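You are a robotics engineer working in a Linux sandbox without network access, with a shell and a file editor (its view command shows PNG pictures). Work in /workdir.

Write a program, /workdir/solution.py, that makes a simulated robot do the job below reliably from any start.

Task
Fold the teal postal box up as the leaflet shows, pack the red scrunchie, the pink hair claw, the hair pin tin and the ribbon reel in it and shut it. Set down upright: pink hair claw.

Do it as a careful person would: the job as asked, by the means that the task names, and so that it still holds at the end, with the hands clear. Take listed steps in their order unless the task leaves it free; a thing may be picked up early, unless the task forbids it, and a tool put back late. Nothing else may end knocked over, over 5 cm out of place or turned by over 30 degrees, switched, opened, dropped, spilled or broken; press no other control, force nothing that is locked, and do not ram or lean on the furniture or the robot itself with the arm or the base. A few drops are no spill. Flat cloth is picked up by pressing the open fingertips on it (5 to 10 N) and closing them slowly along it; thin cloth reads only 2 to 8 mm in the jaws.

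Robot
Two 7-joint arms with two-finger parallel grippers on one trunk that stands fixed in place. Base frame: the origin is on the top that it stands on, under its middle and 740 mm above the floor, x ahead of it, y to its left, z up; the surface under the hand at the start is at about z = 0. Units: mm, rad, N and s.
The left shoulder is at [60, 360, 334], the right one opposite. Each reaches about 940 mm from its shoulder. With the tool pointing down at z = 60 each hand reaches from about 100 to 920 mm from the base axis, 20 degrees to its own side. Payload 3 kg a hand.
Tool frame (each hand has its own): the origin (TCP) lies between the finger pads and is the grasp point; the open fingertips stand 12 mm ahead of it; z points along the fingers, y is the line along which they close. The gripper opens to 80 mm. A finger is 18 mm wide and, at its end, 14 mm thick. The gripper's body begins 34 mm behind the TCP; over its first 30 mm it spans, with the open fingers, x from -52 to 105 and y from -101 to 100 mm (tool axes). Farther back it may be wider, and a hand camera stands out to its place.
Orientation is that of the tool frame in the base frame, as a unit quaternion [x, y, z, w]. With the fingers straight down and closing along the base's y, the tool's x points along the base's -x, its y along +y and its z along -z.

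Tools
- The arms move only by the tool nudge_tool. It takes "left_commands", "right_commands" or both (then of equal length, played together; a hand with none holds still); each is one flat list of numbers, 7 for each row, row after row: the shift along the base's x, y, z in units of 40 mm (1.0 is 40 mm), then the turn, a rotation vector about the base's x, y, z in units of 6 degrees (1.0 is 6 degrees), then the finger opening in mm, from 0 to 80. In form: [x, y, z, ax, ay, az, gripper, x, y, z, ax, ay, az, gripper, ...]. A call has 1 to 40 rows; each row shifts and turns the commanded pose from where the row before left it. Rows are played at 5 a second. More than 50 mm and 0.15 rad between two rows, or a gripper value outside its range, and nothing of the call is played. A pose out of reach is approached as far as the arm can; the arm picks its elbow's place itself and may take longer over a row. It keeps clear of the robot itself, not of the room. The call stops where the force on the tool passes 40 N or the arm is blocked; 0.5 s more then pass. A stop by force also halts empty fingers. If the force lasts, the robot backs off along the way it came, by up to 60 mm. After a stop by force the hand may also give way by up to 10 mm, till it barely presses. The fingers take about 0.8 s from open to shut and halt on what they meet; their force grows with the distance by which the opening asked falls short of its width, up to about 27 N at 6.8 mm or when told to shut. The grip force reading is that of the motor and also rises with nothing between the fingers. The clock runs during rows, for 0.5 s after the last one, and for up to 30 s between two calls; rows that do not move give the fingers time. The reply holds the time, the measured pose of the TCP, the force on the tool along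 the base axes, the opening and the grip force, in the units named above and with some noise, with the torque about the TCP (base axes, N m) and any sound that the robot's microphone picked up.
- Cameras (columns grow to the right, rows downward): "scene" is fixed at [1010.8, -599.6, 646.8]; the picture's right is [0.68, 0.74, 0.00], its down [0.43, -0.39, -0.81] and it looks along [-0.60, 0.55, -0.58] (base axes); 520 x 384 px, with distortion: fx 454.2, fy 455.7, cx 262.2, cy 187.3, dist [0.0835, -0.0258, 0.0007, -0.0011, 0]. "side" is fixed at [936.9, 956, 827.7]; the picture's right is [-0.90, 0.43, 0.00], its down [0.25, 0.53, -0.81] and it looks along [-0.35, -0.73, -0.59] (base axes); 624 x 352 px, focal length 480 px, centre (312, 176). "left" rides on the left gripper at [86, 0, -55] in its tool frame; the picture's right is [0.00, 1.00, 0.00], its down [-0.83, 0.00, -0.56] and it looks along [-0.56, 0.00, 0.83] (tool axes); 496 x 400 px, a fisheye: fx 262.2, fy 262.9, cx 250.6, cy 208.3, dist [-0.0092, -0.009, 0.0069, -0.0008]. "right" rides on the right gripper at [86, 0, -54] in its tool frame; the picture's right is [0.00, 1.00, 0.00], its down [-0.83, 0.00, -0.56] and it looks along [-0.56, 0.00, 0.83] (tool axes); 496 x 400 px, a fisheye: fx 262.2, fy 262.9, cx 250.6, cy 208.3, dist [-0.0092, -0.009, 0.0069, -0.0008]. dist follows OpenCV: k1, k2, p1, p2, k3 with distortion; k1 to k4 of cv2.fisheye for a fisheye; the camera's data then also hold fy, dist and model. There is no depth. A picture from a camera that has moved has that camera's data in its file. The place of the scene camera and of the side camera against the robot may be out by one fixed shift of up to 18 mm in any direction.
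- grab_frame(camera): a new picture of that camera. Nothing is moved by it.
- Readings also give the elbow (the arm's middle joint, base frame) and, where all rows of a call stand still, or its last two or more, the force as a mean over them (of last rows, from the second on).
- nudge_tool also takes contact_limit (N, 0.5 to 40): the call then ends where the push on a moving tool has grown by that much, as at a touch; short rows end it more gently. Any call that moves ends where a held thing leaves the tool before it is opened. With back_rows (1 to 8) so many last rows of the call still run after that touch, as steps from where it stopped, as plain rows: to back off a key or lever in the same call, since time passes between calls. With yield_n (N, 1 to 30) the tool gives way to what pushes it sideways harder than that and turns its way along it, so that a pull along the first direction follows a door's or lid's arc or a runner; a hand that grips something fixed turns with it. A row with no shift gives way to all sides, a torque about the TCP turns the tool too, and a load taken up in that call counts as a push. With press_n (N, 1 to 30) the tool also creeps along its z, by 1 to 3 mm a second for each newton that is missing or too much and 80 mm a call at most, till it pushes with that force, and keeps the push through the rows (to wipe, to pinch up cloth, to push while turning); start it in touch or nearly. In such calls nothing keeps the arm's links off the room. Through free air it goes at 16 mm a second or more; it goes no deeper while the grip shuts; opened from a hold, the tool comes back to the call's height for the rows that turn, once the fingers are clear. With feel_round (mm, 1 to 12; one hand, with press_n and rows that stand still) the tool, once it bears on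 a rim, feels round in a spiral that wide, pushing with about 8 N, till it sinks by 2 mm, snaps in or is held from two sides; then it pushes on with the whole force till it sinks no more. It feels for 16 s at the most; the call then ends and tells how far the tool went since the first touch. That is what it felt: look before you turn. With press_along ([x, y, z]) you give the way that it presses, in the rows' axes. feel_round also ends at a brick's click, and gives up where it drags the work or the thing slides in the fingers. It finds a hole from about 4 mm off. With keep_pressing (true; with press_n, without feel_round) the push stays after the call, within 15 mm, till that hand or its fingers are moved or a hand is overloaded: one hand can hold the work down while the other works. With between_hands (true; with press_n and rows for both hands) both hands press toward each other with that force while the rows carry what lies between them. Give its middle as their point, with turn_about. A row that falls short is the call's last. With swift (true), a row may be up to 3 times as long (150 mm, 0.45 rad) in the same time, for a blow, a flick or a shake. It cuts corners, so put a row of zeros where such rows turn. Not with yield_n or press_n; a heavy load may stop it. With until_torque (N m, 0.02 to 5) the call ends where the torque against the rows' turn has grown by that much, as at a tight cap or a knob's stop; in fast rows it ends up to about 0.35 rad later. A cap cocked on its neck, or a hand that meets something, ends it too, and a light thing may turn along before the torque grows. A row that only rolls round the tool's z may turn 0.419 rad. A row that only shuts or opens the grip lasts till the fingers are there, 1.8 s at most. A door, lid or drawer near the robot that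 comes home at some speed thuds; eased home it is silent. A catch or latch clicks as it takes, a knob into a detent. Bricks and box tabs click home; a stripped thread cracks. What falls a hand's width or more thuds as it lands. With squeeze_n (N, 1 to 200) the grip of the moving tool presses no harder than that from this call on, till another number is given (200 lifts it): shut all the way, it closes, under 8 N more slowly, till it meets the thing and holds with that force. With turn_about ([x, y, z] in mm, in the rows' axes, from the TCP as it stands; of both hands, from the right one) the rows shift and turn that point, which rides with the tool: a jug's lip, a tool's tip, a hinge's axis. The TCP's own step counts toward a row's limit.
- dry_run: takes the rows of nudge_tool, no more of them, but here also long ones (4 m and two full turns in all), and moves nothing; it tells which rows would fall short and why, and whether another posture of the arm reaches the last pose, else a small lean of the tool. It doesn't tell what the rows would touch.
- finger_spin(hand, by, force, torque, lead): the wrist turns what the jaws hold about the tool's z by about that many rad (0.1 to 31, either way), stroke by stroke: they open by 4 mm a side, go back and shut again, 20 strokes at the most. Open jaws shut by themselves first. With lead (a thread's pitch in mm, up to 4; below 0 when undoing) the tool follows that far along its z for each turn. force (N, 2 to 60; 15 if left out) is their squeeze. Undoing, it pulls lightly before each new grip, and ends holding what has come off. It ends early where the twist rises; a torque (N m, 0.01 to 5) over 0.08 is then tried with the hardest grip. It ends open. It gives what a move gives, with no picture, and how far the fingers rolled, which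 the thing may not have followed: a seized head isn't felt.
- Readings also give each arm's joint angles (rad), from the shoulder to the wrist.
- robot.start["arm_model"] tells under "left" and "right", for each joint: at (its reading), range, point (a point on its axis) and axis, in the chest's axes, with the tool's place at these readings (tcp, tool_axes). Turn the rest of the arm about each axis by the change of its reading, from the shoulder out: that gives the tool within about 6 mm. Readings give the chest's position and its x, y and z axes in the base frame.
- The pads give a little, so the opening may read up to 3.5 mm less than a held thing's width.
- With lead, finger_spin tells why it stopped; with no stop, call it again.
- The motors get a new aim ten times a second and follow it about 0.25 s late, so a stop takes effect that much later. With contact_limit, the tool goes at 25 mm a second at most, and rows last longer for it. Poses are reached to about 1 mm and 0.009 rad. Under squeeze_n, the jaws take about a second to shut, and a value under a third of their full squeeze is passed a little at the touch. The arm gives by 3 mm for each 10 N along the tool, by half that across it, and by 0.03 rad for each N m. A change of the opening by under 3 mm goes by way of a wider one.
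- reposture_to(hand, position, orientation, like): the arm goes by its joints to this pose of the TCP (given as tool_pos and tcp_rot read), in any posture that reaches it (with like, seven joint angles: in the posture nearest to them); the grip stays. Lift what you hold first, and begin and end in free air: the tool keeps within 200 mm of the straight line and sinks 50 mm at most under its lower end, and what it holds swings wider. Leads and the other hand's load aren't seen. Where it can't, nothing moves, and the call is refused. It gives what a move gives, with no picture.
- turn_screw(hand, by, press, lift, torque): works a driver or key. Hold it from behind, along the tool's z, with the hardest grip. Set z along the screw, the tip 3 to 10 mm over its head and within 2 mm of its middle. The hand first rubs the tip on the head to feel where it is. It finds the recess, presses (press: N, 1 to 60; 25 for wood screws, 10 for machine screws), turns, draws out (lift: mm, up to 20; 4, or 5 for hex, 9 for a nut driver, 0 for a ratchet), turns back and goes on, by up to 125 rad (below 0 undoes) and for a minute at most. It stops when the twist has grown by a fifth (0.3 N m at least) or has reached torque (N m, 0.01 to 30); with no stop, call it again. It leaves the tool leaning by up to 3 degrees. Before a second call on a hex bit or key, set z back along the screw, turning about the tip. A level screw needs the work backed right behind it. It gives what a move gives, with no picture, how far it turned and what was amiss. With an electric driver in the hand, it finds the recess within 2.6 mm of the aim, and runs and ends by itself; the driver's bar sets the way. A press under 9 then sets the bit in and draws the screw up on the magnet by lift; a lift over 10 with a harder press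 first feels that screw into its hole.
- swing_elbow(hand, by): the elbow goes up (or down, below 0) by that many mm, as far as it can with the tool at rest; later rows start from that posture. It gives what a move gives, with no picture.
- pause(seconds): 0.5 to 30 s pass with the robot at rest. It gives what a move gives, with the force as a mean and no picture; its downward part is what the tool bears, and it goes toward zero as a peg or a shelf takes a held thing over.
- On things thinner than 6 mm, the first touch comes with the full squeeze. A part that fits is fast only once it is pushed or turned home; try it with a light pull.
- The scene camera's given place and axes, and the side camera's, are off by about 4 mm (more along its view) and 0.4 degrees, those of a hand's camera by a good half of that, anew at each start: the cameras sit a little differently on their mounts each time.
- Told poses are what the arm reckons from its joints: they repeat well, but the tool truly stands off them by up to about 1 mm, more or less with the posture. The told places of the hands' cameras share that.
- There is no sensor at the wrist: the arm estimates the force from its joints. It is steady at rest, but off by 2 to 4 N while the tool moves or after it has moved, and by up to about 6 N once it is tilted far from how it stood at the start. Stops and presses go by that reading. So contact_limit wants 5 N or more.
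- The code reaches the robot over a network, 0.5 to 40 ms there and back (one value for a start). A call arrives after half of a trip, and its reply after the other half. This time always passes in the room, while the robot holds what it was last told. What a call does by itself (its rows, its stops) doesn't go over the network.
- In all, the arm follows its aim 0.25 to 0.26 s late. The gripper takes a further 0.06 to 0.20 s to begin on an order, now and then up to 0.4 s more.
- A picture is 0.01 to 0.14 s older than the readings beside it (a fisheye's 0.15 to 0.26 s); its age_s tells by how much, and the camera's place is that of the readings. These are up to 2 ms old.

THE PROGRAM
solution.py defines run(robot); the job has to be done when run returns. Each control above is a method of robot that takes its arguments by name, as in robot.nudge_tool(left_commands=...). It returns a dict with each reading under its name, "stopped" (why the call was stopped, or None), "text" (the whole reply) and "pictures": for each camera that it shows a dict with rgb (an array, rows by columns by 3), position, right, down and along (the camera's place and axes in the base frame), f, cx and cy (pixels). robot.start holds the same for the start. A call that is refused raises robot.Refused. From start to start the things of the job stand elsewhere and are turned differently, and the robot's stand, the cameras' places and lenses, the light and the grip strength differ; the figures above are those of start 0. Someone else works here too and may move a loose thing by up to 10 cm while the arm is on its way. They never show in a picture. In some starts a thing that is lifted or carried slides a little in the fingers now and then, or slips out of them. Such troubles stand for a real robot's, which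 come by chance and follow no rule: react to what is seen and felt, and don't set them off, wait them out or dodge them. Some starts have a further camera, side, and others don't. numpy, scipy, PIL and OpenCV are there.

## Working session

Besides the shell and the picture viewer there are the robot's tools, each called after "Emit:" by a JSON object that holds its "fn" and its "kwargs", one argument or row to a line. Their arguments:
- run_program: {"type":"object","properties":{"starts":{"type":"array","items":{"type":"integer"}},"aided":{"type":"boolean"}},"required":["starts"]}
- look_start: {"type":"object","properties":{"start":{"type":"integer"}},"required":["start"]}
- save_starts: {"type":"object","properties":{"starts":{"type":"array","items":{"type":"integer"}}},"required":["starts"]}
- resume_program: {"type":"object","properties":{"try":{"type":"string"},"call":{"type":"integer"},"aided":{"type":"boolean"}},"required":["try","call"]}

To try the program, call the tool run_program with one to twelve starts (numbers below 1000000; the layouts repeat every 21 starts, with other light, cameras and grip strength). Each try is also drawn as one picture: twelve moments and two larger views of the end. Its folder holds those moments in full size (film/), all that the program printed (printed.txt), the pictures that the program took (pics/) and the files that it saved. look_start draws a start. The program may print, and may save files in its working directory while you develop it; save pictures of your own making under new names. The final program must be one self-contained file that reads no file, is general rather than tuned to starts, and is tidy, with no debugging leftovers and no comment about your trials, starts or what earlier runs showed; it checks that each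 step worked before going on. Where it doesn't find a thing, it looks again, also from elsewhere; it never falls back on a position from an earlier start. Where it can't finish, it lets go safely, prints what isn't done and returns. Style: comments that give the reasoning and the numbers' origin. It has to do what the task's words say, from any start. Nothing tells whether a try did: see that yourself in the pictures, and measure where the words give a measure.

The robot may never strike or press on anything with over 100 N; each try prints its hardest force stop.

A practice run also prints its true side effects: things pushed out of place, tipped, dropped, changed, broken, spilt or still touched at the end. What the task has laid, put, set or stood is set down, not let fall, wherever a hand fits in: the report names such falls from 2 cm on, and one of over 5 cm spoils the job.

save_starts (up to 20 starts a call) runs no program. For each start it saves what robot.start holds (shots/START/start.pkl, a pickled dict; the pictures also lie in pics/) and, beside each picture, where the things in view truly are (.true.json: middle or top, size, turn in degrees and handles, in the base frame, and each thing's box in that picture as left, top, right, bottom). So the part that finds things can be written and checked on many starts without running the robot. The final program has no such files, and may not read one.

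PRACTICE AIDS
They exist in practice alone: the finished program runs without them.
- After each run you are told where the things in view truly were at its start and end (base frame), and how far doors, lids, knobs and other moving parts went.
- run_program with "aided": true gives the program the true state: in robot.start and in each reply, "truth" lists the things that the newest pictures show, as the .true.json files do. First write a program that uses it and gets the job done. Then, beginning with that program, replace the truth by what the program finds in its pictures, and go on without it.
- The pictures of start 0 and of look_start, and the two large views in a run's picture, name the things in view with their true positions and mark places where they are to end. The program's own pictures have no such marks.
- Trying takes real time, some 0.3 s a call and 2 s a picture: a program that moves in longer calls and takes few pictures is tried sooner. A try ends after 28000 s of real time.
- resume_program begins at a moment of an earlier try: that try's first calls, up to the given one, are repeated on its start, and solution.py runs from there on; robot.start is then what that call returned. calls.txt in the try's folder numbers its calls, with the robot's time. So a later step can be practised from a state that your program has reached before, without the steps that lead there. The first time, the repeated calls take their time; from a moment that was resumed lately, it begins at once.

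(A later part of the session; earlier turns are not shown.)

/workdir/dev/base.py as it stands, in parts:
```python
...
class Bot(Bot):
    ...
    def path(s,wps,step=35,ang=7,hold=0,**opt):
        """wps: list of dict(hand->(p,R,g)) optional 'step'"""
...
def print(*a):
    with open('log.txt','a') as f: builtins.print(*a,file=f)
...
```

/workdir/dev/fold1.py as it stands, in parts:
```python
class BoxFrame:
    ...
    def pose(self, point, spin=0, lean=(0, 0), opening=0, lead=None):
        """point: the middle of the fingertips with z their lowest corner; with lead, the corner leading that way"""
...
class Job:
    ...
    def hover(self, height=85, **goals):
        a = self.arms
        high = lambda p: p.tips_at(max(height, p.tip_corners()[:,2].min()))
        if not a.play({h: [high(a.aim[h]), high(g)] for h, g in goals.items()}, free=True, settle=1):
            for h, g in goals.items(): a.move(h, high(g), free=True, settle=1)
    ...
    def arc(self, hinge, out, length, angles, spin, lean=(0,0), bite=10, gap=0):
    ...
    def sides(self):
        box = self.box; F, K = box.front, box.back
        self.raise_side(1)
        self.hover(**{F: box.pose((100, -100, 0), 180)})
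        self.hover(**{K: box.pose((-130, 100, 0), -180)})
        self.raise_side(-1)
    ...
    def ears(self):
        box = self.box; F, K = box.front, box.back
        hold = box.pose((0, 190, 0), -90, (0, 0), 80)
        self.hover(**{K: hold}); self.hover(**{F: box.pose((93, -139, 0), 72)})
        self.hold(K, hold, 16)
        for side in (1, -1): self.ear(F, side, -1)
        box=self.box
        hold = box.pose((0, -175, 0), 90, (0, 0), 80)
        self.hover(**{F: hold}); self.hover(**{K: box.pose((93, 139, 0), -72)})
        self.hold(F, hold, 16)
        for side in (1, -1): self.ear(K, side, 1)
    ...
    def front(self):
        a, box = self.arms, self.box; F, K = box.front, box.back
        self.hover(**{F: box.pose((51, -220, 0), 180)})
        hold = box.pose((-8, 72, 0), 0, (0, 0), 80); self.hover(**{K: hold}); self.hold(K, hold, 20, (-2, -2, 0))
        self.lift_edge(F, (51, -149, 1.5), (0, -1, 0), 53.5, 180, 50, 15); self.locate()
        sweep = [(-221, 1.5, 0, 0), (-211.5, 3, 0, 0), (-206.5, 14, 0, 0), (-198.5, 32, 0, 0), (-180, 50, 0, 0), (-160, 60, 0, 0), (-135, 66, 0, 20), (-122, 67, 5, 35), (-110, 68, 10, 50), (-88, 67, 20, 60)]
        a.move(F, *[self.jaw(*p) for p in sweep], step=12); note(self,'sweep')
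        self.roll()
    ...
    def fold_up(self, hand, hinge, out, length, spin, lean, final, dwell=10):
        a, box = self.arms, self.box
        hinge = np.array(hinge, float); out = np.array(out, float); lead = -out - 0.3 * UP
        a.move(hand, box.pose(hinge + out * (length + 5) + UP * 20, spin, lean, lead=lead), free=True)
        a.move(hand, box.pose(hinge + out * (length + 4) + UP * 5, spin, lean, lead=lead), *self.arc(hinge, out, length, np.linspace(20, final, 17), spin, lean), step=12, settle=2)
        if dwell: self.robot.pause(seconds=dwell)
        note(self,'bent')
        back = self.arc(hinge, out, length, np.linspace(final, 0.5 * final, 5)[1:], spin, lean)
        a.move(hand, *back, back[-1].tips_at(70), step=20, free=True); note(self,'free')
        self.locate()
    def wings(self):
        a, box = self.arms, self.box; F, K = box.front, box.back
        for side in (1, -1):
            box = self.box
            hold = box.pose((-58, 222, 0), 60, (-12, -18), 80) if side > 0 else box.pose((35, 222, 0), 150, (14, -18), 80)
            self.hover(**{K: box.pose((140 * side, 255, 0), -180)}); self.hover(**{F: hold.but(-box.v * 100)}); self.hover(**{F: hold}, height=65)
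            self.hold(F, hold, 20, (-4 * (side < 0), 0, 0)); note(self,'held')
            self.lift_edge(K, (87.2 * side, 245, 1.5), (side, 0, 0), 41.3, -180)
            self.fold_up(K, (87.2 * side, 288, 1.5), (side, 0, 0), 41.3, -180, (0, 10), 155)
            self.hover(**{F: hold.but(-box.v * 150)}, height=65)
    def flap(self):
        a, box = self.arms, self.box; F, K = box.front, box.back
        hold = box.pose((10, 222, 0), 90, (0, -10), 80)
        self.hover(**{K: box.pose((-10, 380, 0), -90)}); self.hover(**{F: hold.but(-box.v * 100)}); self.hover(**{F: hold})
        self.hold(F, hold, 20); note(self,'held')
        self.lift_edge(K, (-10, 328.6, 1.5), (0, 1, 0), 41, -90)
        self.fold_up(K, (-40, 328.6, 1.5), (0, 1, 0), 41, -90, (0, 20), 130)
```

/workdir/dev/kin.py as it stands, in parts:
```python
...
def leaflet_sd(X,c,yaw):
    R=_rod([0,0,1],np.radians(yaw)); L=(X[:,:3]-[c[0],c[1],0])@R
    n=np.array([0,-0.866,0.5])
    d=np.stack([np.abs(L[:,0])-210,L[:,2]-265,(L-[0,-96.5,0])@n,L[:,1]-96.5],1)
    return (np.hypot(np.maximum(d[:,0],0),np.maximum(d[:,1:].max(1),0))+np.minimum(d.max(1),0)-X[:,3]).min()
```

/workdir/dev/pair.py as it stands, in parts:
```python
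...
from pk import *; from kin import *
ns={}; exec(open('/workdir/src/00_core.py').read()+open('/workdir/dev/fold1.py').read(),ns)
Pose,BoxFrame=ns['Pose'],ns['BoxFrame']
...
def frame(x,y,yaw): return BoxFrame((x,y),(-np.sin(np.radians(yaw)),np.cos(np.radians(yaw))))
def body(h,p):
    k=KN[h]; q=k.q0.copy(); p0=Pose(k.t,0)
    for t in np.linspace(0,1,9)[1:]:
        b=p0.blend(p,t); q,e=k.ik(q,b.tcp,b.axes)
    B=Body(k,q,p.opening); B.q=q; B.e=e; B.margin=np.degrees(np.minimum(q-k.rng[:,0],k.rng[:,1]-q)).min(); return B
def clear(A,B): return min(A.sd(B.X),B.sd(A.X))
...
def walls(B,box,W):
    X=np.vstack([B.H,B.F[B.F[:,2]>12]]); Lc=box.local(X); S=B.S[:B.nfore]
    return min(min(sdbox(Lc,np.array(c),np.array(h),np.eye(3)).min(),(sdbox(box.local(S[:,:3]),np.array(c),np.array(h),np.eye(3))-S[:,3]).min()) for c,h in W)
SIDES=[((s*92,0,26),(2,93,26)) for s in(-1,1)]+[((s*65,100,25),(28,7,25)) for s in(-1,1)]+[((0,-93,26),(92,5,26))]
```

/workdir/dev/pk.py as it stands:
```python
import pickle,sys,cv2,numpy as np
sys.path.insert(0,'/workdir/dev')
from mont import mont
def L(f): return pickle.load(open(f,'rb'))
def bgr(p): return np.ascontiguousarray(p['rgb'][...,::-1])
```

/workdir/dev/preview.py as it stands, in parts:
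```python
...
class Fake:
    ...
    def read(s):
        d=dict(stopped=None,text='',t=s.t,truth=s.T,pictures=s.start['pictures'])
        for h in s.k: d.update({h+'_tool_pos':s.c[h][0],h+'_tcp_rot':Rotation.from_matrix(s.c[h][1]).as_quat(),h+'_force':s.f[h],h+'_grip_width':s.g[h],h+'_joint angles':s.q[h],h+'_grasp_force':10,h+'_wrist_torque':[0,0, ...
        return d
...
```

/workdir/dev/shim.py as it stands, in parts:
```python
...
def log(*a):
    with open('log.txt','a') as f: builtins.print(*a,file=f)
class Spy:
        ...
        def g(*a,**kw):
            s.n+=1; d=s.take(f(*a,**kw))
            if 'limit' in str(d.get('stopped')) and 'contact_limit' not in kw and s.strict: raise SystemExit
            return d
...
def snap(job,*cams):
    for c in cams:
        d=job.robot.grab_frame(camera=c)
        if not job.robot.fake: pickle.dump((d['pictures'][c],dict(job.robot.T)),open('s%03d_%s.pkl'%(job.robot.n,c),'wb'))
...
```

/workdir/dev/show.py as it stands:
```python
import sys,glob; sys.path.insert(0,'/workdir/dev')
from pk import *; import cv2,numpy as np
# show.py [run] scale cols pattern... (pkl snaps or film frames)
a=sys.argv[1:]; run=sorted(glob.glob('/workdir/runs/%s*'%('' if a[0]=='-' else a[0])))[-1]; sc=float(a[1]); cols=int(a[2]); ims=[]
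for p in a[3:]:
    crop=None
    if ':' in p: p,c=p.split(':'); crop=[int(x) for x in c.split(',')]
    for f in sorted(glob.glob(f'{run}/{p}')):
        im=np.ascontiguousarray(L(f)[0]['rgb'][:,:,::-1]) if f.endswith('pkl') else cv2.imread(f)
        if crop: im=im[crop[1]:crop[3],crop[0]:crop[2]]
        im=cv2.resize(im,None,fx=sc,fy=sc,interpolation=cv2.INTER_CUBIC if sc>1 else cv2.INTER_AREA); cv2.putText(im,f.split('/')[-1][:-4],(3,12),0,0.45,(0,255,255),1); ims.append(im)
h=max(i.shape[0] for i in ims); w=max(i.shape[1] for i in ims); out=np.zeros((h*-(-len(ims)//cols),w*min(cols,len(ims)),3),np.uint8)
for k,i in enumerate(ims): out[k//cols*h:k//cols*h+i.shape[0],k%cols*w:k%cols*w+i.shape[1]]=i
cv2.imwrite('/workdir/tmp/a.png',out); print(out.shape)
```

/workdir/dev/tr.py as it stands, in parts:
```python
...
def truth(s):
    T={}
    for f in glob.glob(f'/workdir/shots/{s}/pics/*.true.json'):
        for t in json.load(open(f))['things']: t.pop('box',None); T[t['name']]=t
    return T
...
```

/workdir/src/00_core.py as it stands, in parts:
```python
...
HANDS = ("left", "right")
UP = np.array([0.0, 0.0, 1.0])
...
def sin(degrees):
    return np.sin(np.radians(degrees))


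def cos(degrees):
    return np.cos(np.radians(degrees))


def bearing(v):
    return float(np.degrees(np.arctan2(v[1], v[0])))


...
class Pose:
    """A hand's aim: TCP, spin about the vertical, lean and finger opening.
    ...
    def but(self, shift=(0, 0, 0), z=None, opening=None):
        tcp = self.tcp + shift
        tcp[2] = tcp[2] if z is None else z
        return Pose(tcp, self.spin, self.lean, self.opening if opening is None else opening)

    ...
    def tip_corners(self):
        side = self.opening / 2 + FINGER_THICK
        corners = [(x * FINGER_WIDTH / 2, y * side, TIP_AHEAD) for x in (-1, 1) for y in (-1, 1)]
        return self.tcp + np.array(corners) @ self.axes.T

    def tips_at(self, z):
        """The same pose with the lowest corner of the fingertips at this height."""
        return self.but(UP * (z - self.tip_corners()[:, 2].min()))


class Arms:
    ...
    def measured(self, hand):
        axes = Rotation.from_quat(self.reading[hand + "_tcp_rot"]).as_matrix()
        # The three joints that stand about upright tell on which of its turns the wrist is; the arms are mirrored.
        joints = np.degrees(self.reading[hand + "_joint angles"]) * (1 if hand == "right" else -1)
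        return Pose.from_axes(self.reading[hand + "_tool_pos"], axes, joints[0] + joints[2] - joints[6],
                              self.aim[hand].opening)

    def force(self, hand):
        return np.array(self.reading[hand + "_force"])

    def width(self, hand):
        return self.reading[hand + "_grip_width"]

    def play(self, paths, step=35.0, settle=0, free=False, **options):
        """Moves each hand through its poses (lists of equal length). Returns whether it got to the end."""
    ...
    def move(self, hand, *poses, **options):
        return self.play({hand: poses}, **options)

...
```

```bash
cd /workdir; dev/log
```

```text
#1 t206 up box 528 62 3.8 LS79 RS79 LFE90 RFE90 LBE78 RBE78 FW88 WT21 IW63 |F 50 -79 52.2 f -1 2 4 g54 |K -8 72 3.4 f -3 7 20 g80
#5 t214 in box 528 62 3.8 LS90 RS89 LBE79 RBE79 IW64 |F 50 -79 51.8 f 1 3 4 g54 |K 1 102 43.4 f -3 1 9 g62
#6 t216 square box 528 62 3.8 LS91 RS90 |F 50 -79 51.9 f 0 2 4 g54 |K 1 102 41.8 f -4 3 14 g61
#7 t218 roll box 528 62 3.8 IW118 |F 50 -81 23.1 f -1 1 4 g38 |K 1 102 41.0 f -3 1 11 g61
#12 t224 held box 528 61 3.8 LS85 RS85 LBE77 RBE77 FW89 WT19 |F 50 -80 23.3 f -2 2 2 g38 |K 0 77 3.1 f -8 2 15 g70
#13 t226 roll box 528 61 3.7 LS87 RS87 FW90 WT35 IW124 |F 51 -87 16.0 f -1 3 10 g22 |K 1 77 3.6 f -5 3 14 g71
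#14 shut FW90.6 WT55.9 IW122.6 tab -89.5 4.1 |F 50.8 -93.5 12.7 f -2 -2 5 g9.1 19N
#17 30 FW90.5 WT55.5 IW111.0 tab -79.1 5.4 |F 50.7 -92.1 9.1 f -7 1 29 g26.4 1N
#18 cycle FW90.4 WT68.8 IW109.8 tab -88.9 2.7 |F 50.6 -92.1 7.9 f -6 0 28 g14.2 0N
  TXT 19 heard: click, click
#19 cycle FW90.5 WT79.7 IW99.4 tab -89.0 1.5 |F 51.0 -91.8 6.9 f -8 2 29 g14.4 0N
#20 cycle FW90.6 WT82.9 IW96.2 tab -89.0 1.1 |F 51.5 -92.2 6.5 f -8 1 29 g14.2 0N
#24 t255 dragged box 534 -16 3.8 LS89 RS89 WT84 IW97 |F 51 -94 6.3 f -0 6 12 g9 |K -3 254 56.6 f -1 -2 0 g70
#25 t258 open box 533 -17 3.6 FW90 WT82 |F 51 -96 69.1 f -1 1 2 g30 |K -2 255 56.4 f -1 -1 0 g70
#31 t271 held box 533 -16 3.7  |F -58 222 6.5 f -1 -5 18 g80 |K 140 255 85.6 f -2 -1 -0 g0
#37 t278 edge 0.4 box 530 -15 3.7 RW3 |F -57 223 6.5 f -11 -3 19 g80 |K 137 244 3.5 f 15 1 -1 g0
#38 t280 SLIP box 530 -14 3.7 RW17 |F -57 222 6.4 f -10 0 21 g80 |K 116 242 29.7 f -0 -2 -1 g0
#42 t284 edge 0.4 box 530 -14 3.7 RW25 |F -57 222 6.4 f -10 1 20 g80 |K 134 242 5.5 f 16 -2 3 g0
#43 t287 lift box 530 -14 3.7 RW76 |F -57 222 6.4 f -9 1 20 g80 |K 108 242 28.9 f 4 -1 0 g0
#47 t293 bent box 530 -14 3.8 RW148 |F -57 222 6.4 f -9 1 20 g80 |K 72 272 20.9 f -1 -1 6 g0
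#48 t306 free box 530 -14 3.8 RW88 |F -57 223 6.4 f -8 0 20 g80 |K 110 272 72.0 f -0 -1 -1 g0
#55 t320 held box 530 -14 3.8  |F 35 222 12.1 f 2 3 18 g79 |K -140 256 84.7 f -1 -2 -0 g0
#61 t327 edge 0.1 box 530 -15 3.1  |F 34 222 12.1 f 4 1 15 g79 |K -136 244 0.7 f -14 0 4 g0
#62 t329 SLIP box 526 -16 1.6 LW3 |F 32 223 11.9 f 4 -0 16 g79 |K -113 242 27.6 f -0 -2 -0 g0
#66 t334 edge 0.1 box 526 -16 1.4 LW2 |F 32 223 12.0 f 6 -0 17 g79 |K -136 242 0.3 f -19 1 5 g0
#67 t336 lift box 526 -16 0.6 LW49 |F 31 223 12.1 f 10 0 16 g79 |K -124 241 30.1 f -9 -0 3 g0
#71 t343 bent box 523 -15 0.6 LW20 |F 31 223 11.9 f 4 1 18 g79 |K -76 271 18.3 f -1 0 1 g0
#72 t355 free box 523 -15 0.6  |F 31 223 11.9 f 5 1 17 g79 |K -113 269 72.1 f -1 0 -1 g0
#79 t369 held box 523 -15 0.7  |F 12 222 4.7 f -5 -4 21 g80 |K -9 380 84.9 f -1 0 -0 g0
#85 t375 edge 0.6 box 525 -17 0.8  |F 12 223 4.7 f -4 -6 21 g80 |K -11 378 1.9 f 1 15 2 g0
#86 t377 lift box 526 -18 1.0 FL50 |F 12 223 4.6 f -3 -7 21 g80 |K -10 364 32.7 f -1 8 6 g0
#90 t382 edge 0.6 box 526 -17 1.1 FL25 |F 12 223 4.6 f -1 -5 19 g80 |K -10 375 3.3 f -3 16 8 g0
#91 t384 lift box 526 -17 0.9 FL78 |F 12 222 4.6 f -1 -5 20 g80 |K -12 347 28.0 f -2 4 2 g0
  STOP 94 stopped in row 4 (left hand): the force on the tool passed its limit at 40 N 
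```

```bash
cd /workdir; python3 - <<'E'
s=open('dev/fold1.py').read()
s=s.replace("def wings(self):","def wings(self, sides=(1,-1)):").replace('''        for side in (1, -1):
            box = self.box
            hold = box.pose((-58, 222, 0), 60, (-12, -18), 80) if side > 0 else box.pose((35, 222, 0), 150, (14, -18), 80)''','''        for side in sides:
            box = self.box
            hold = self.holder(-58, 225, 60, 22) if side > 0 else self.holder(28, 225, 135, 22)''')
s=s.replace("(87.2 * side, 245, 1.5)","(87.2 * side, 240, 1.5)").replace("(0, 10), 155)","(0, 10), 163)")
s=s.replace("        a.move(hand, box.pose(hinge + out * (length + 4) + UP * 5, spin, lean, lead=lead), *self.arc(hinge, out, length, np.linspace(20, final, 17), spin, lean), step=12, settle=2)",
"        path = [box.pose(hinge + out * (length + 5) + UP * 3, spin, lean, lead=lead), *self.arc(hinge, out, length, np.linspace(20, final, 17), spin, lean)]\n        a.move(hand, *[p.tips_at(max(3, p.tip_corners()[:, 2].min())) for p in path], step=12, settle=2)")
s+='''    def holder(self, u, v, spin, tilt):
        return self.box.pose((u, v, 0), spin, (-tilt * cos(spin), -tilt * sin(spin)), 80)
'''
open('dev/fold1.py','w').write(s)
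E
dev/mk <<'E'
    job.hover(330,**{K:box.pose((-60,130,330),0,(30,0),80),F:box.pose((0,-250,330),90)}); snap(job,K); job.locate(); job.sides(); job.ears(); job.front(); job.wings(); job.flap()
E
python3 dev/preview.py 4
dev/mk <<'E'
    job.hover(**{F: a.aim[F].but(-box.v * 150)}, height=65); job.wings([-1]); job.flap(); snap(job,'scene')
E
```

```text
4 t=321 dragged@212 arms=-8; bent@247 arms=23; free@249 arms=28; held@262 arms=27; edge 3.0@268 arms=25; lift@271 arms=21; edge 3.0@275 arms=25; lift@277 arms=21; bent@283 arms=8; free@285 arms=12; held@298 arms=25
```

Emit:
{"fn": "resume_program", "kwargs": {
  "try": "044_start4",
  "call": 141,
  "aided": true
}}

```text
start 4: the program ran to its end; ended at 332 s after 17 calls; force stops 1, the hardest at 40 N; side effects: post box lid is still touched; picture: runs/045_start4/film.png
truly, at the start (base frame, mm): teal postal box middle [526.0, 61.0, 2.0], turned 5.0 degrees; red scrunchie middle [495.0, -223.0, 14.0], its own corners [[517.0, -240.0, 14.0], [516.0, -204.0, 13.0], [472.0, -204.0, 13.0], [471.0, -238.0, 14.0]], 73% lying open; teal postal box inside top [526.0, 63.0, 3.0], turned 5.0 degrees; pink hair claw middle [491.0, -305.0, 19.0], turned 87.0 degrees; hair pin tin middle [401.0, -301.0, 14.0], turned 87.0 degrees; ribbon reel middle [405.0, -219.0, 15.0], turned 87.0 degrees; teal postal box right side middle [642.0, 71.0, 2.0], turned to 0.0 degrees (shut 90.0, open 0.0); teal postal box right back ear middle [632.0, 191.0, 2.0], turned to 0.0 degrees (shut 90.0, open 0.0); teal postal box back wall middle [516.0, 182.0, 2.0], turned to -0.0 degrees (shut 90.0, open 0.0); teal postal box right front ear middle [652.0, -51.0, 2.0], turned to -0.0 degrees (shut 90.0, open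 0.0); teal postal box front wall middle [536.0, -60.0, 2.0], turned to -0.0 degrees (shut 90.0, open 0.0); order tray middle [448.0, -262.0, 6.0], turned 87.0 degrees; teal postal box right lid wing middle [612.0, 310.0, 2.0], turned to 0.0 degrees (shut 90.0, open 0.0); teal postal box wall top middle [539.0, -87.0, 2.0], turned to -0.0 degrees (shut 90.0, open 0.0); teal postal box left side middle [411.0, 52.0, 2.0], turned to 0.0 degrees (shut 90.0, open 0.0); teal postal box lid middle [507.0, 298.0, 2.0], turned to 0.0 degrees (shut 90.0, open 0.0)
truly, at the end (base frame, mm): teal postal box middle [532.0, -15.0, 2.0], turned 2.0 degrees; red scrunchie middle [495.0, -223.0, 14.0], its own corners [[517.0, -240.0, 14.0], [516.0, -204.0, 13.0], [472.0, -204.0, 13.0], [471.0, -238.0, 14.0]], 73% lying open; teal postal box inside top [532.0, -14.0, 3.0], turned 2.0 degrees; pink hair claw middle [491.0, -305.0, 19.0], turned 87.0 degrees; hair pin tin middle [401.0, -301.0, 14.0], turned 87.0 degrees; ribbon reel middle [405.0, -219.0, 15.0], turned 87.0 degrees; teal postal box lid middle [522.0, 222.0, 2.0], turned to 0.0 degrees (shut 90.0, open 0.0); teal postal box left lid wing middle [416.0, 221.0, 2.0], turned to 0.0 degrees (shut 90.0, open 0.0); teal postal box right lid wing middle [613.0, 229.0, 20.0], turned to 79.6 degrees (shut 90.0, open 0.0); teal postal box back wall middle [527.0, 106.0, 2.0], turned to -0.0 degrees (shut 90.0, open 0.0); teal postal box lid flap middle [518.0, 333.0, 2.0], turned to 0.2 degrees (shut 90.0, open 0.0); teal postal box right back ear middle [593.0, 87.0, 27.0], turned to 76.9 degrees (shut 90.0, open 0.0); teal postal box left back ear middle [463.0, 81.0, 27.0], turned to 76.5 degrees (shut 90.0, open 0.0);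 teal postal box right side middle [624.0, -12.0, 26.0], turned to 88.8 degrees (shut 90.0, open 0.0); teal postal box left side middle [440.0, -19.0, 26.0], turned to 88.8 degrees (shut 90.0, open 0.0); box leaflet middle [180.0, 59.0, 133.0], turned 90.0 degrees
truly, parts that move: teal postal box right side turns from 90 (shut) to 0 (open) degrees: 0 at the start, 0 to 90 on the way, 88.8 at the end; teal postal box right back ear turns from 90 (shut) to 0 (open) degrees: 0 at the start, 0 to 78.9 on the way, 76.9 at the end; teal postal box back wall turns from 90 (shut) to 0 (open) degrees: -0 at the start, -0.2 to 0.1 on the way, -0 at the end; teal postal box right front ear turns from 90 (shut) to 0 (open) degrees: -0 at the start, -0 to 90.8 on the way, 89.6 at the end; teal postal box front wall turns from 90 (shut) to 0 (open) degrees: -0 at the start, -0 to 90.6 on the way, 89.5 at the end; teal postal box right lid wing turns from 90 (shut) to 0 (open) degrees: 0 at the start, 0 to 147.9 on the way, 79.6 at the end; teal postal box wall top turns from 90 (shut) to 0 (open) degrees: -0 at the start, -0 to 83.7 on the way, 82.4 at the end; teal postal box left side turns from 90 (shut) to 0 (open) degrees: 0 at the start, 0 to 91.9 on the way, 88.8 at the end
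```

```bash
cd /workdir; dev/log
```

```text
#7 t319 held box 530 -15 3.8 LS89 RS89 LFE90 LBE76 RBE77 WT82 IW97 RW81 |F 32 227 11.2 f 0 2 19 g80 |K -139 255 84.4 f -1 -1 0 g0
#13 t326 edge 0.3 box 531 -16 2.9 RW80 |F 26 226 6.5 f 4 -1 10 g79 |K -137 240 0.7 f -13 1 4 g0
#14 t328 SLIP box 532 -15 2.3  |F 21 227 6.4 f 1 -1 12 g80 |K -108 239 25.6 f -1 -1 -0 g0
  STOP 17 stopped in row 4 (left hand): the force on the tool passed its limit at 40 N 
```

```bash
cd /workdir; cat dev/tr.py dev/mont.py; python3 - <<'E'
import sys; sys.path.insert(0,'dev')
from tr import truth
import cv2,glob,numpy as np
for s in (2,6,7,10,16,18,20,8,19):
    T={}
    for k in range(s,40,21): T.update(truth(k))
    print(s,[(n[:14],[int(x) for x in t['centre'][:2]],t.get('yaw')) for n,t in T.items() if 'pivot' not in t and 'inside' not in n and n not in('red scrunchie','pink hair claw','hair pin tin','ribbon reel')])
print(T['box leaflet'])
ims=[]
for s in (2,6,7,10,16,18,20,23,27,28,31,37):
    ims.append(cv2.resize(cv2.imread(glob.glob(f'shots/{s}/pics/*scene.png')[0]),(480,354))); cv2.putText(ims[-1],str(s),(5,20),0,0.7,(0,0,255),2)
cv2.imwrite('tmp/a.png',np.vstack([np.hstack(ims[i:i+4]) for i in (0,4,8)]))
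E
```

```text
import json,glob,sys
def truth(s):
    T={}
    for f in glob.glob(f'/workdir/shots/{s}/pics/*.true.json'):
        for t in json.load(open(f))['things']: t.pop('box',None); T[t['name']]=t
    return T
if __name__=='__main__':
    for t in truth(sys.argv[1]).values(): print(json.dumps(t).replace('.0,',',').replace('"',''))
import sys,cv2,numpy as np
def mont(files,out,cols=3,scale=1.0,labels=None):
    ims=[cv2.imread(f) if isinstance(f,str) else f for f in files]
    ims=[cv2.resize(i,None,fx=scale,fy=scale,interpolation=cv2.INTER_CUBIC if scale>1 else cv2.INTER_AREA) for i in ims]
    h=max(i.shape[0] for i in ims); w=max(i.shape[1] for i in ims)
    rows=(len(ims)+cols-1)//cols
    M=np.zeros((rows*h,cols*w,3),np.uint8)
    for k,i in enumerate(ims):
        i=i.copy()
        lab=labels[k] if labels else (files[k][-28:] if isinstance(files[k],str) else str(k))
        cv2.putText(i,lab,(3,13),0,0.42,(0,0,0),3);cv2.putText(i,lab,(3,13),0,0.42,(0,255,255),1)
        M[k//cols*h:k//cols*h+i.shape[0],k%cols*w:k%cols*w+i.shape[1]]=i
    cv2.imwrite(out,M)
if __name__=='__main__':
    mont(sys.argv[4:],sys.argv[1],int(sys.argv[2]),float(sys.argv[3]))
2 [('teal postal bo', [70, -178], 177.0), ('box leaflet', [470, -99], -98.0)]
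6 [('teal postal bo', [65, -174], -175.0), ('box leaflet', [408, -185], -81.0)]
7 [('teal postal bo', [178, -178], 171.0), ('box leaflet', [484, -72], -85.0)]
10 [('teal postal bo', [173, -111], -165.0), ('box leaflet', [445, -103], -79.0)]
16 [('teal postal bo', [52, -193], 178.0), ('box leaflet', [390, -84], -106.0)]
18 [('teal postal bo', [173, -123], 172.0), ('box leaflet', [519, -65], -72.0)]
20 [('teal postal bo', [117, -178], 164.0), ('box leaflet', [502, -61], -97.0)]
8 [('teal postal bo', [536, 65], -48.0), ('box leaflet', [331, 374], 49.0)]
19 [('teal postal bo', [490, -102], 48.0), ('order tray', [649, -401], 118.0)]Traceback (most recent call last):
  File "<stdin>", line 8, in <module>
KeyError: 'box leaflet'
```

View /workdir/tmp/a.png

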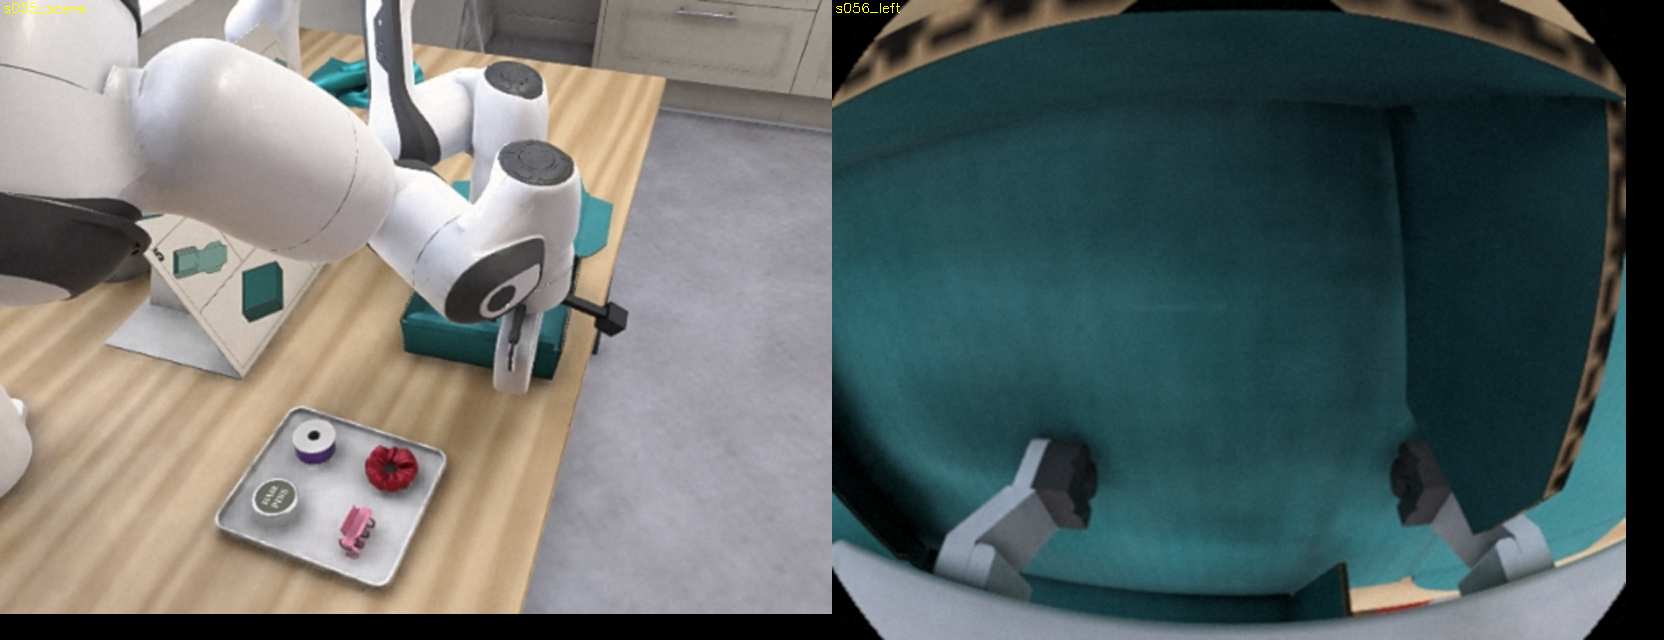

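```bash
cd /workdir; python3 - <<'E'
import sys; sys.path.insert(0,'dev')
from tr import truth
import cv2,glob,numpy as np
print(truth(2)['box leaflet'])
ims=[]
for s,c in ((2,'scene'),(6,'scene'),(7,'scene'),(10,'scene'),(16,'scene'),(18,'scene'),(20,'scene'),(23,'side'),(27,'side'),(28,'side'),(31,'side'),(37,'side'),(39,'side'),(2,'side'),(6,'side'),(7,'side'),(10,'side'),(16,'side'),(18,'side'),(20,'side')):
    f=glob.glob(f'shots/{s}/pics/*{c}.png')
    if f: ims.append(cv2.resize(cv2.imread(f[0]),(480,330))); cv2.putText(ims[-1],str(s),(5,20),0,0.7,(0,0,255),2)
cv2.imwrite('tmp/a.png',np.vstack([np.hstack(ims[i:i+4]) for i in (0,4,8)]))
E
```

```text
{'name': 'box leaflet', 'centre': [470.0, -99.0, 133.0], 'size': [420.0, 193.0, 265.0], 'yaw': -98.0, 'tilt': 0, 'foot_top_z': [0.0, 265.0]}
```

View /workdir/tmp/a.png

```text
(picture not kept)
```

```bash
cd /workdir; dev/mk <<'E'
    job.robot.strict=False
    c=np.array([470,-99,0.]); yaw=-98; y=np.array([-sin(yaw),cos(yaw),0]); up=0.5*y+0.866*UP; top=c+56.5*y+265*UP
    log(a.aim['left'].tcp,a.aim['right'].tcp)
    a.play({h:[a.aim[h].but(z=380)] for h in HANDS})
    a.move('left',Pose((400,420,380),0,opening=80))
    at=lambda d,g:Pose(top+up*d,bearing(y)+90,30*y,g)
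    a.move('right',at(80,60),at(-15,60),settle=2); snap(job,'right','scene'); log(a.force('right'))
    a.move('right',at(-15,0),settle=4); log(a.force('right'),a.width('right'))
    for k in range(3):
        a.move('right',a.aim['right'].but(UP*4),step=2,contact_limit=12,settle=3); log(a.force('right'),a.measured('right').tcp,a.reading['right_wrist_torque'],job.robot.T.get('box leaflet'))
    snap(job,'right','scene'); log(job.robot.T.get('box leaflet'))
E
```

```text
(no output)
```

Emit:
{"fn": "run_program", "kwargs": {
  "starts": [2],
  "aided": true
}}

```text
start 2: the program ran to its end; ended at 13 s after 11 calls; force stops 0; side effects: box leaflet is still touched; picture: runs/046_start2/film.png
truly, at the start (base frame, mm): teal postal box middle [70.0, -178.0, 2.0], turned 177.0 degrees; red scrunchie middle [102.0, 140.0, 14.0], its own corners [[78.0, 154.0, 14.0], [85.0, 118.0, 13.0], [128.0, 125.0, 13.0], [123.0, 159.0, 14.0]], 71% lying open; teal postal box inside top [70.0, -179.0, 3.0], turned 177.0 degrees; pink hair claw middle [93.0, 221.0, 19.0], turned -83.0 degrees; hair pin tin middle [182.0, 232.0, 14.0], turned -83.0 degrees; ribbon reel middle [192.0, 150.0, 15.0], turned -83.0 degrees; box leaflet middle [470.0, -99.0, 133.0], turned -98.0 degrees
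truly, at the end (base frame, mm): teal postal box middle [70.0, -178.0, 2.0], turned 177.0 degrees; red scrunchie middle [102.0, 140.0, 14.0], its own corners [[78.0, 154.0, 14.0], [85.0, 118.0, 13.0], [128.0, 125.0, 13.0], [123.0, 159.0, 14.0]], 71% lying open; teal postal box inside top [70.0, -179.0, 3.0], turned 177.0 degrees; pink hair claw middle [93.0, 221.0, 19.0], turned -83.0 degrees; hair pin tin middle [182.0, 232.0, 14.0], turned -83.0 degrees; ribbon reel middle [192.0, 150.0, 15.0], turned -83.0 degrees; box leaflet middle [471.0, -99.0, 144.0], turned -98.0 degrees; teal postal box left front ear middle [193.0, -62.0, 2.0], turned to -0.0 degrees (shut 90.0, open 0.0); teal postal box left side middle [186.0, -184.0, 2.0], turned to 0.0 degrees (shut 90.0, open 0.0)
truly, parts that move: teal postal box left front ear turns from 90 (shut) to 0 (open) degrees: -0 at the start, -0 to -0 on the way, -0 at the end; teal postal box left side turns from 90 (shut) to 0 (open) degrees: 0 at the start, 0 to 0 on the way, 0 at the end
```

```bash
cd /workdir; dev/log; python3 dev/show.py - 1 4 's*.pkl'
```

```text
[445.  469.8 342.7] [552.4  88.6 336.3]
[0.7 1.4 0.3]
[1.  0.9 0.7] 2.9
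[ 0.4  1.7 -2.5] [ 517.8 -106.2  255.4] [-0.24, 0.02, 0.0] {'name': 'box leaflet', 'centre': [472.0, -99.0, 135.0], 'size': [420.0, 193.0, 265.0], 'yaw': -98.0, 'tilt': 1, 'foot_top_z': [1.0, 269.0]}
[-0.8  2.5 -2.5] [ 517.9 -106.2  260. ] [-0.13, -0.11, -0.05] {'name': 'box leaflet', 'centre': [471.0, -99.0, 140.0], 'size': [420.0, 193.0, 265.0], 'yaw': -98.0, 'tilt': 0, 'foot_top_z': [7.0, 274.0]}
[-0.1  1.8 -1.5] [ 517.7 -106.1  263.8] [-0.04, -0.01, -0.1] {'name': 'box leaflet', 'centre': [471.0, -99.0, 144.0], 'size': [420.0, 193.0, 265.0], 'yaw': -98.0, 'tilt': 0, 'foot_top_z': [10.0, 277.0]}
{'name': 'box leaflet', 'centre': [471.0, -99.0, 144.0], 'size': [420.0, 193.0, 265.0], 'yaw': -98.0, 'tilt': 0, 'foot_top_z': [10.0, 277.0]}
(400, 2080, 3)
```

View /workdir/tmp/a.png

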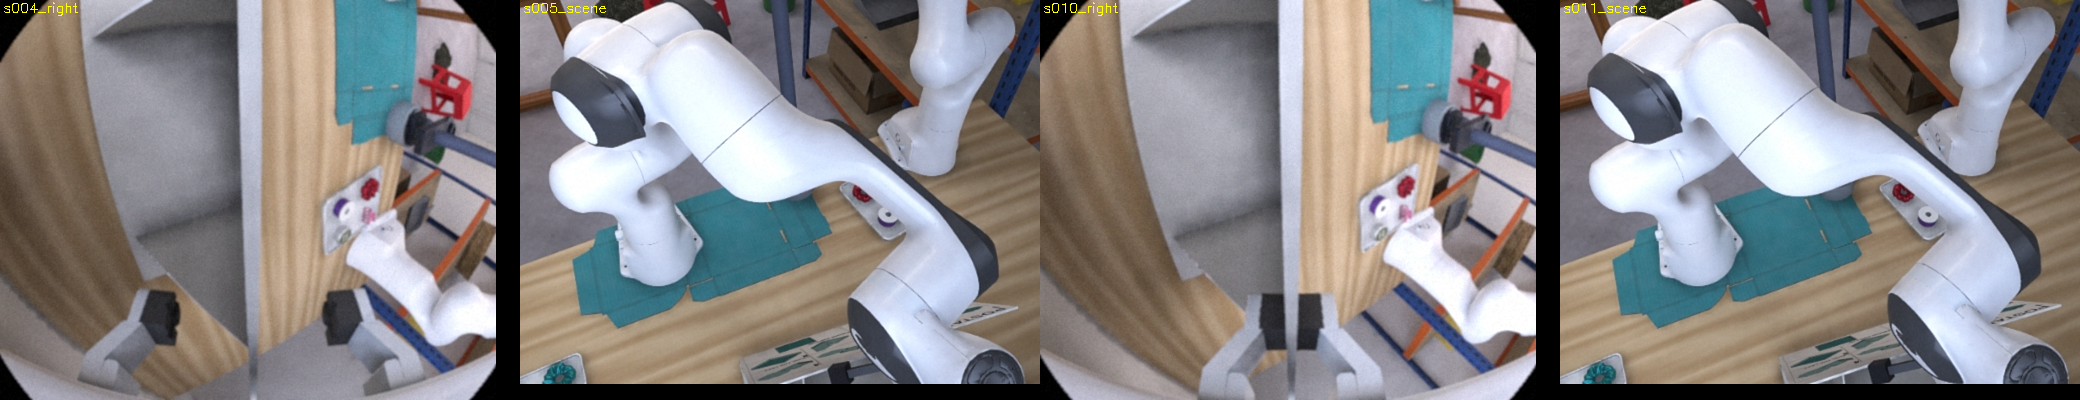

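```bash
cd /workdir; cat > tmp/t.py <<'E'
import os; os.environ['OMP_NUM_THREADS']='1'; os.environ['OPENBLAS_NUM_THREADS']='1'
import sys; sys.path.insert(0,'/workdir/dev')
from pair import *
from multiprocessing import Pool
leaf=((190,50),92); boxes=[frame(*eval(x)) for x in sys.argv[2:]]
WING=lambda s:[((s*87,250,22),(4,65,22))]
def score(B,box,W): return min(3*walls(B,box,W)+20,leaflet_sd(B.M,*leaf)+5,2*B.margin,(B.q[3]-0.47)*70,3*B.H[:,2].min())
s=int(sys.argv[1]); sin,cos=ns['sin'],ns['cos']
KO={(v,l,sp):(lambda b,v=v,l=l,sp=sp:[b.pose((140*s,v,0),-180),b.pose((120*s,v,30),-180),b.pose((100*s,292,30),sp,l),b.pose((65*s,292,12),sp,l)]) for v in(215,235,255) for l in((0,10),(12*s,10),(15*s,0)) for sp in (-180,)}
FO=[(-s*u,v,sp,t) for u in(0,15,30,45,60) for v in (190,205,220,235) for sp in range(0,241,20) for t in(-25,-12,0,12,22)]
def f(k): 
    Bs=[body('right',b.pose((k[0],k[1],3),k[2],(-k[3]*cos(k[2]),-k[3]*sin(k[2])),80)) for b in boxes]; out=[]
    sc=[min(score(B,b,W) for B,b in zip(Bs,boxes)) for W in (SIDES,SIDES+WING(-s))]
    if sc[0]<15: return []
    for o in KO:
        if abs(o[0]-k[1])>abs(cos(k[2]))*47*0.5 or abs(cos(k[2]))<0.4: continue
        c=min(clear(B,x) for B,xs in zip(Bs,KB[o]) for x in xs)
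        out+=[(round(min(sc[i],KS[o],c)),round(c),k,o,i) for i in(0,1)]
    return out
KB={o:[[body('left',p) for p in g(b)] for b in boxes] for o,g in KO.items()}; KS={o:min(score(x,b,SIDES) for xs,b in zip(KB[o],boxes) for x in xs) for o in KO}
R=sorted(sum(Pool().map(f,FO),[]),reverse=True)
for i in (0,1): print('side',s,'other up' if i else 'other flat',[r[:4] for r in R if r[4]==i][:4])
E
for b in "530,0,0 520,-35,6" "530,-20,-15 520,-45,-10"; do for s in -1 1; do python3 tmp/t.py $s $b; done; done
```

```text
side -1 other flat [(18, 35, (60, 205, 140, 22), (215, (0, 10), -180)), (18, 24, (45, 220, 140, 22), (235, (0, 10), -180)), (18, 21, (45, 205, 140, 22), (215, (0, 10), -180)), (18, 19, (60, 205, 120, 22), (215, (0, 10), -180))]
side -1 other up [(18, 19, (60, 205, 120, 22), (215, (0, 10), -180)), (16, 35, (60, 205, 140, 22), (215, (0, 10), -180)), (13, 21, (45, 205, 140, 22), (215, (0, 10), -180)), (13, 16, (60, 235, 120, 22), (235, (0, 10), -180))]
side 1 other flat [(42, 42, (-60, 235, 20, 22), (255, (15, 0), -180)), (42, 42, (-60, 235, 20, 22), (255, (12, 10), -180)), (40, 40, (-60, 235, 220, -25), (235, (15, 0), -180)), (40, 40, (-60, 235, 220, -25), (235, (12, 10), -180))]
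side 1 other up [(27, 28, (-45, 235, 0, 22), (255, (15, 0), -180)), (27, 28, (-45, 235, 0, 22), (255, (12, 10), -180)), (27, 28, (-45, 220, 0, 22), (235, (15, 0), -180)), (27, 28, (-45, 220, 0, 22), (235, (12, 10), -180))]
side -1 other flat [(34, 42, (60, 205, 140, 22), (215, (-15, 0), -180)), (31, 33, (45, 220, 140, 22), (235, (-15, 0), -180)), (29, 42, (60, 205, 140, 22), (215, (0, 10), -180)), (29, 33, (45, 220, 140, 22), (235, (0, 10), -180))]
side -1 other up [(23, 28, (60, 205, 120, 22), (215, (0, 10), -180)), (23, 28, (60, 205, 120, 22), (215, (-15, 0), -180)), (16, 42, (60, 205, 140, 22), (215, (0, 10), -180)), (16, 42, (60, 205, 140, 22), (215, (-12, 10), -180))]
side 1 other flat [(43, 43, (-60, 220, 220, -25), (235, (15, 0), -180)), (43, 43, (-60, 205, 220, -25), (215, (12, 10), -180)), (41, 41, (-60, 235, 20, 22), (255, (15, 0), -180)), (41, 41, (-60, 235, 20, 22), (255, (12, 10), -180))]
side 1 other up [(26, 26, (-45, 235, 0, 22), (255, (15, 0), -180)), (26, 26, (-45, 235, 0, 22), (255, (12, 10), -180)), (24, 27, (-60, 205, 240, -25), (215, (15, 0), -180)), (24, 27, (-60, 205, 240, -25), (215, (12, 10), -180))]
```

```bash
cd /workdir; python3 - <<'E'
s=open('dev/fold1.py').read()
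s=s.replace("sides=(1,-1)","sides=(-1,1)").replace("self.holder(-58, 225, 60, 22) if side > 0 else self.holder(28, 225, 135, 22)","self.holder(-45, 222, 0, 22) if side > 0 else self.holder(55, 212, 140, 22)")
s=s.replace("(87.2 * side, 240, 1.5)","(87.2 * side, 223 + 5 * side, 1.5)").replace("(0, 10), 163)","(6 + 6 * side, 10), 163)")
open('dev/fold1.py','w').write(s)
E
dev/mk <<'E'
    job.hover(330,**{K:box.pose((-60,130,330),0,(30,0),80),F:box.pose((0,-250,330),90)}); snap(job,K); job.locate(); job.sides(); job.ears(); job.front(); job.wings(); job.flap()
E
python3 dev/preview.py 4
dev/mk <<'E'
    job.wings(); job.flap(); snap(job,'scene')
E
```

```text
4 t=323 dragged@212 arms=-8; held@224 lj4=14; held@262 arms=13; edge 3.0@268 arms=27; edge 3.0@275 arms=27; bent@283 arms=28
```

Emit:
{"fn": "resume_program", "kwargs": {
  "try": "044_start4",
  "call": 118,
  "aided": true
}}

```text
start 4: the program ran to its end; ended at 406 s after 72 calls; force stops 0; side effects: post box lid is still touched; picture: runs/047_start4/film.png
truly, at the start (base frame, mm): teal postal box middle [526.0, 61.0, 2.0], turned 5.0 degrees; red scrunchie middle [495.0, -223.0, 14.0], its own corners [[517.0, -240.0, 14.0], [516.0, -204.0, 13.0], [472.0, -204.0, 13.0], [471.0, -238.0, 14.0]], 73% lying open; teal postal box inside top [526.0, 63.0, 3.0], turned 5.0 degrees; pink hair claw middle [491.0, -305.0, 19.0], turned 87.0 degrees; hair pin tin middle [401.0, -301.0, 14.0], turned 87.0 degrees; ribbon reel middle [405.0, -219.0, 15.0], turned 87.0 degrees; teal postal box right side middle [642.0, 71.0, 2.0], turned to 0.0 degrees (shut 90.0, open 0.0); teal postal box right back ear middle [632.0, 191.0, 2.0], turned to 0.0 degrees (shut 90.0, open 0.0);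 teal postal box back wall middle [516.0, 182.0, 2.0], turned to -0.0 degrees (shut 90.0, open 0.0); teal postal box right front ear middle [652.0, -51.0, 2.0], turned to -0.0 degrees (shut 90.0, open 0.0); teal postal box front wall middle [536.0, -60.0, 2.0], turned to -0.0 degrees (shut 90.0, open 0.0); order tray middle [448.0, -262.0, 6.0], turned 87.0 degrees; teal postal box right lid wing middle [612.0, 310.0, 2.0], turned to 0.0 degrees (shut 90.0, open 0.0); teal postal box wall top middle [539.0, -87.0, 2.0], turned to -0.0 degrees (shut 90.0, open 0.0); teal postal box left side middle [411.0, 52.0, 2.0], turned to 0.0 degrees (shut 90.0, open 0.0); teal postal box lid middle [507.0, 298.0, 2.0], turned to 0.0 degrees (shut 90.0, open 0.0)
truly, at the end (base frame, mm): teal postal box middle [534.0, -15.0, 2.0], turned 3.0 degrees; red scrunchie middle [495.0, -223.0, 14.0], its own corners [[517.0, -240.0, 14.0], [516.0, -204.0, 13.0], [472.0, -204.0, 13.0], [471.0, -238.0, 14.0]], 73% lying open; teal postal box inside top [534.0, -13.0, 3.0], turned 3.0 degrees; pink hair claw middle [491.0, -305.0, 19.0], turned 87.0 degrees; hair pin tin middle [401.0, -301.0, 14.0], turned 87.0 degrees; ribbon reel middle [405.0, -219.0, 15.0], turned 87.0 degrees; teal postal box lid middle [524.0, 222.0, 1.0], turned to 0.1 degrees (shut 90.0, open 0.0); teal postal box right lid wing middle [609.0, 230.0, 21.0], turned to 92.8 degrees (shut 90.0, open 0.0); teal postal box lid flap middle [519.0, 319.0, 21.0], turned to 75.6 degrees (shut 90.0, open 0.0); teal postal box back wall middle [529.0, 107.0, 2.0], turned to -0.1 degrees (shut 90.0, open 0.0); teal postal box left lid wing middle [419.0, 221.0, 9.0], turned to 22.7 degrees (shut 90.0, open 0.0); teal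 postal box right back ear middle [595.0, 88.0, 27.0], turned to 76.9 degrees (shut 90.0, open 0.0); teal postal box left back ear middle [465.0, 82.0, 27.0], turned to 76.5 degrees (shut 90.0, open 0.0); teal scrunchie middle [365.0, 508.0, 14.0], its own corners [[377.0, 483.0, 15.0], [388.0, 525.0, 13.0], [345.0, 528.0, 13.0], [352.0, 482.0, 14.0]], 71% lying open; teal postal box right side middle [626.0, -10.0, 26.0], turned to 88.8 degrees (shut 90.0, open 0.0); teal postal box left side middle [442.0, -19.0, 26.0], turned to 88.8 degrees (shut 90.0, open 0.0)
truly, parts that move: teal postal box right side turns from 90 (shut) to 0 (open) degrees: 0 at the start, 0 to 90 on the way, 88.8 at the end; teal postal box right back ear turns from 90 (shut) to 0 (open) degrees: 0 at the start, 0 to 78.9 on the way, 76.9 at the end; teal postal box back wall turns from 90 (shut) to 0 (open) degrees: -0 at the start, -0.2 to 0.1 on the way, -0.1 at the end; teal postal box right front ear turns from 90 (shut) to 0 (open) degrees: -0 at the start, -0 to 90.8 on the way, 89.6 at the end; teal postal box front wall turns from 90 (shut) to 0 (open) degrees: -0 at the start, -0 to 90.6 on the way, 89.5 at the end; teal postal box right lid wing turns from 90 (shut) to 0 (open) degrees: 0 at the start, 0 to 155.6 on the way, 92.8 at the end; teal postal box wall top turns from 90 (shut) to 0 (open) degrees: -0 at the start, -0 to 83.7 on the way, 82.3 at the end; teal postal box left side turns from 90 (shut) to 0 (open) degrees: 0 at the start, 0 to 91.9 on the way, 88.8 at the end
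```

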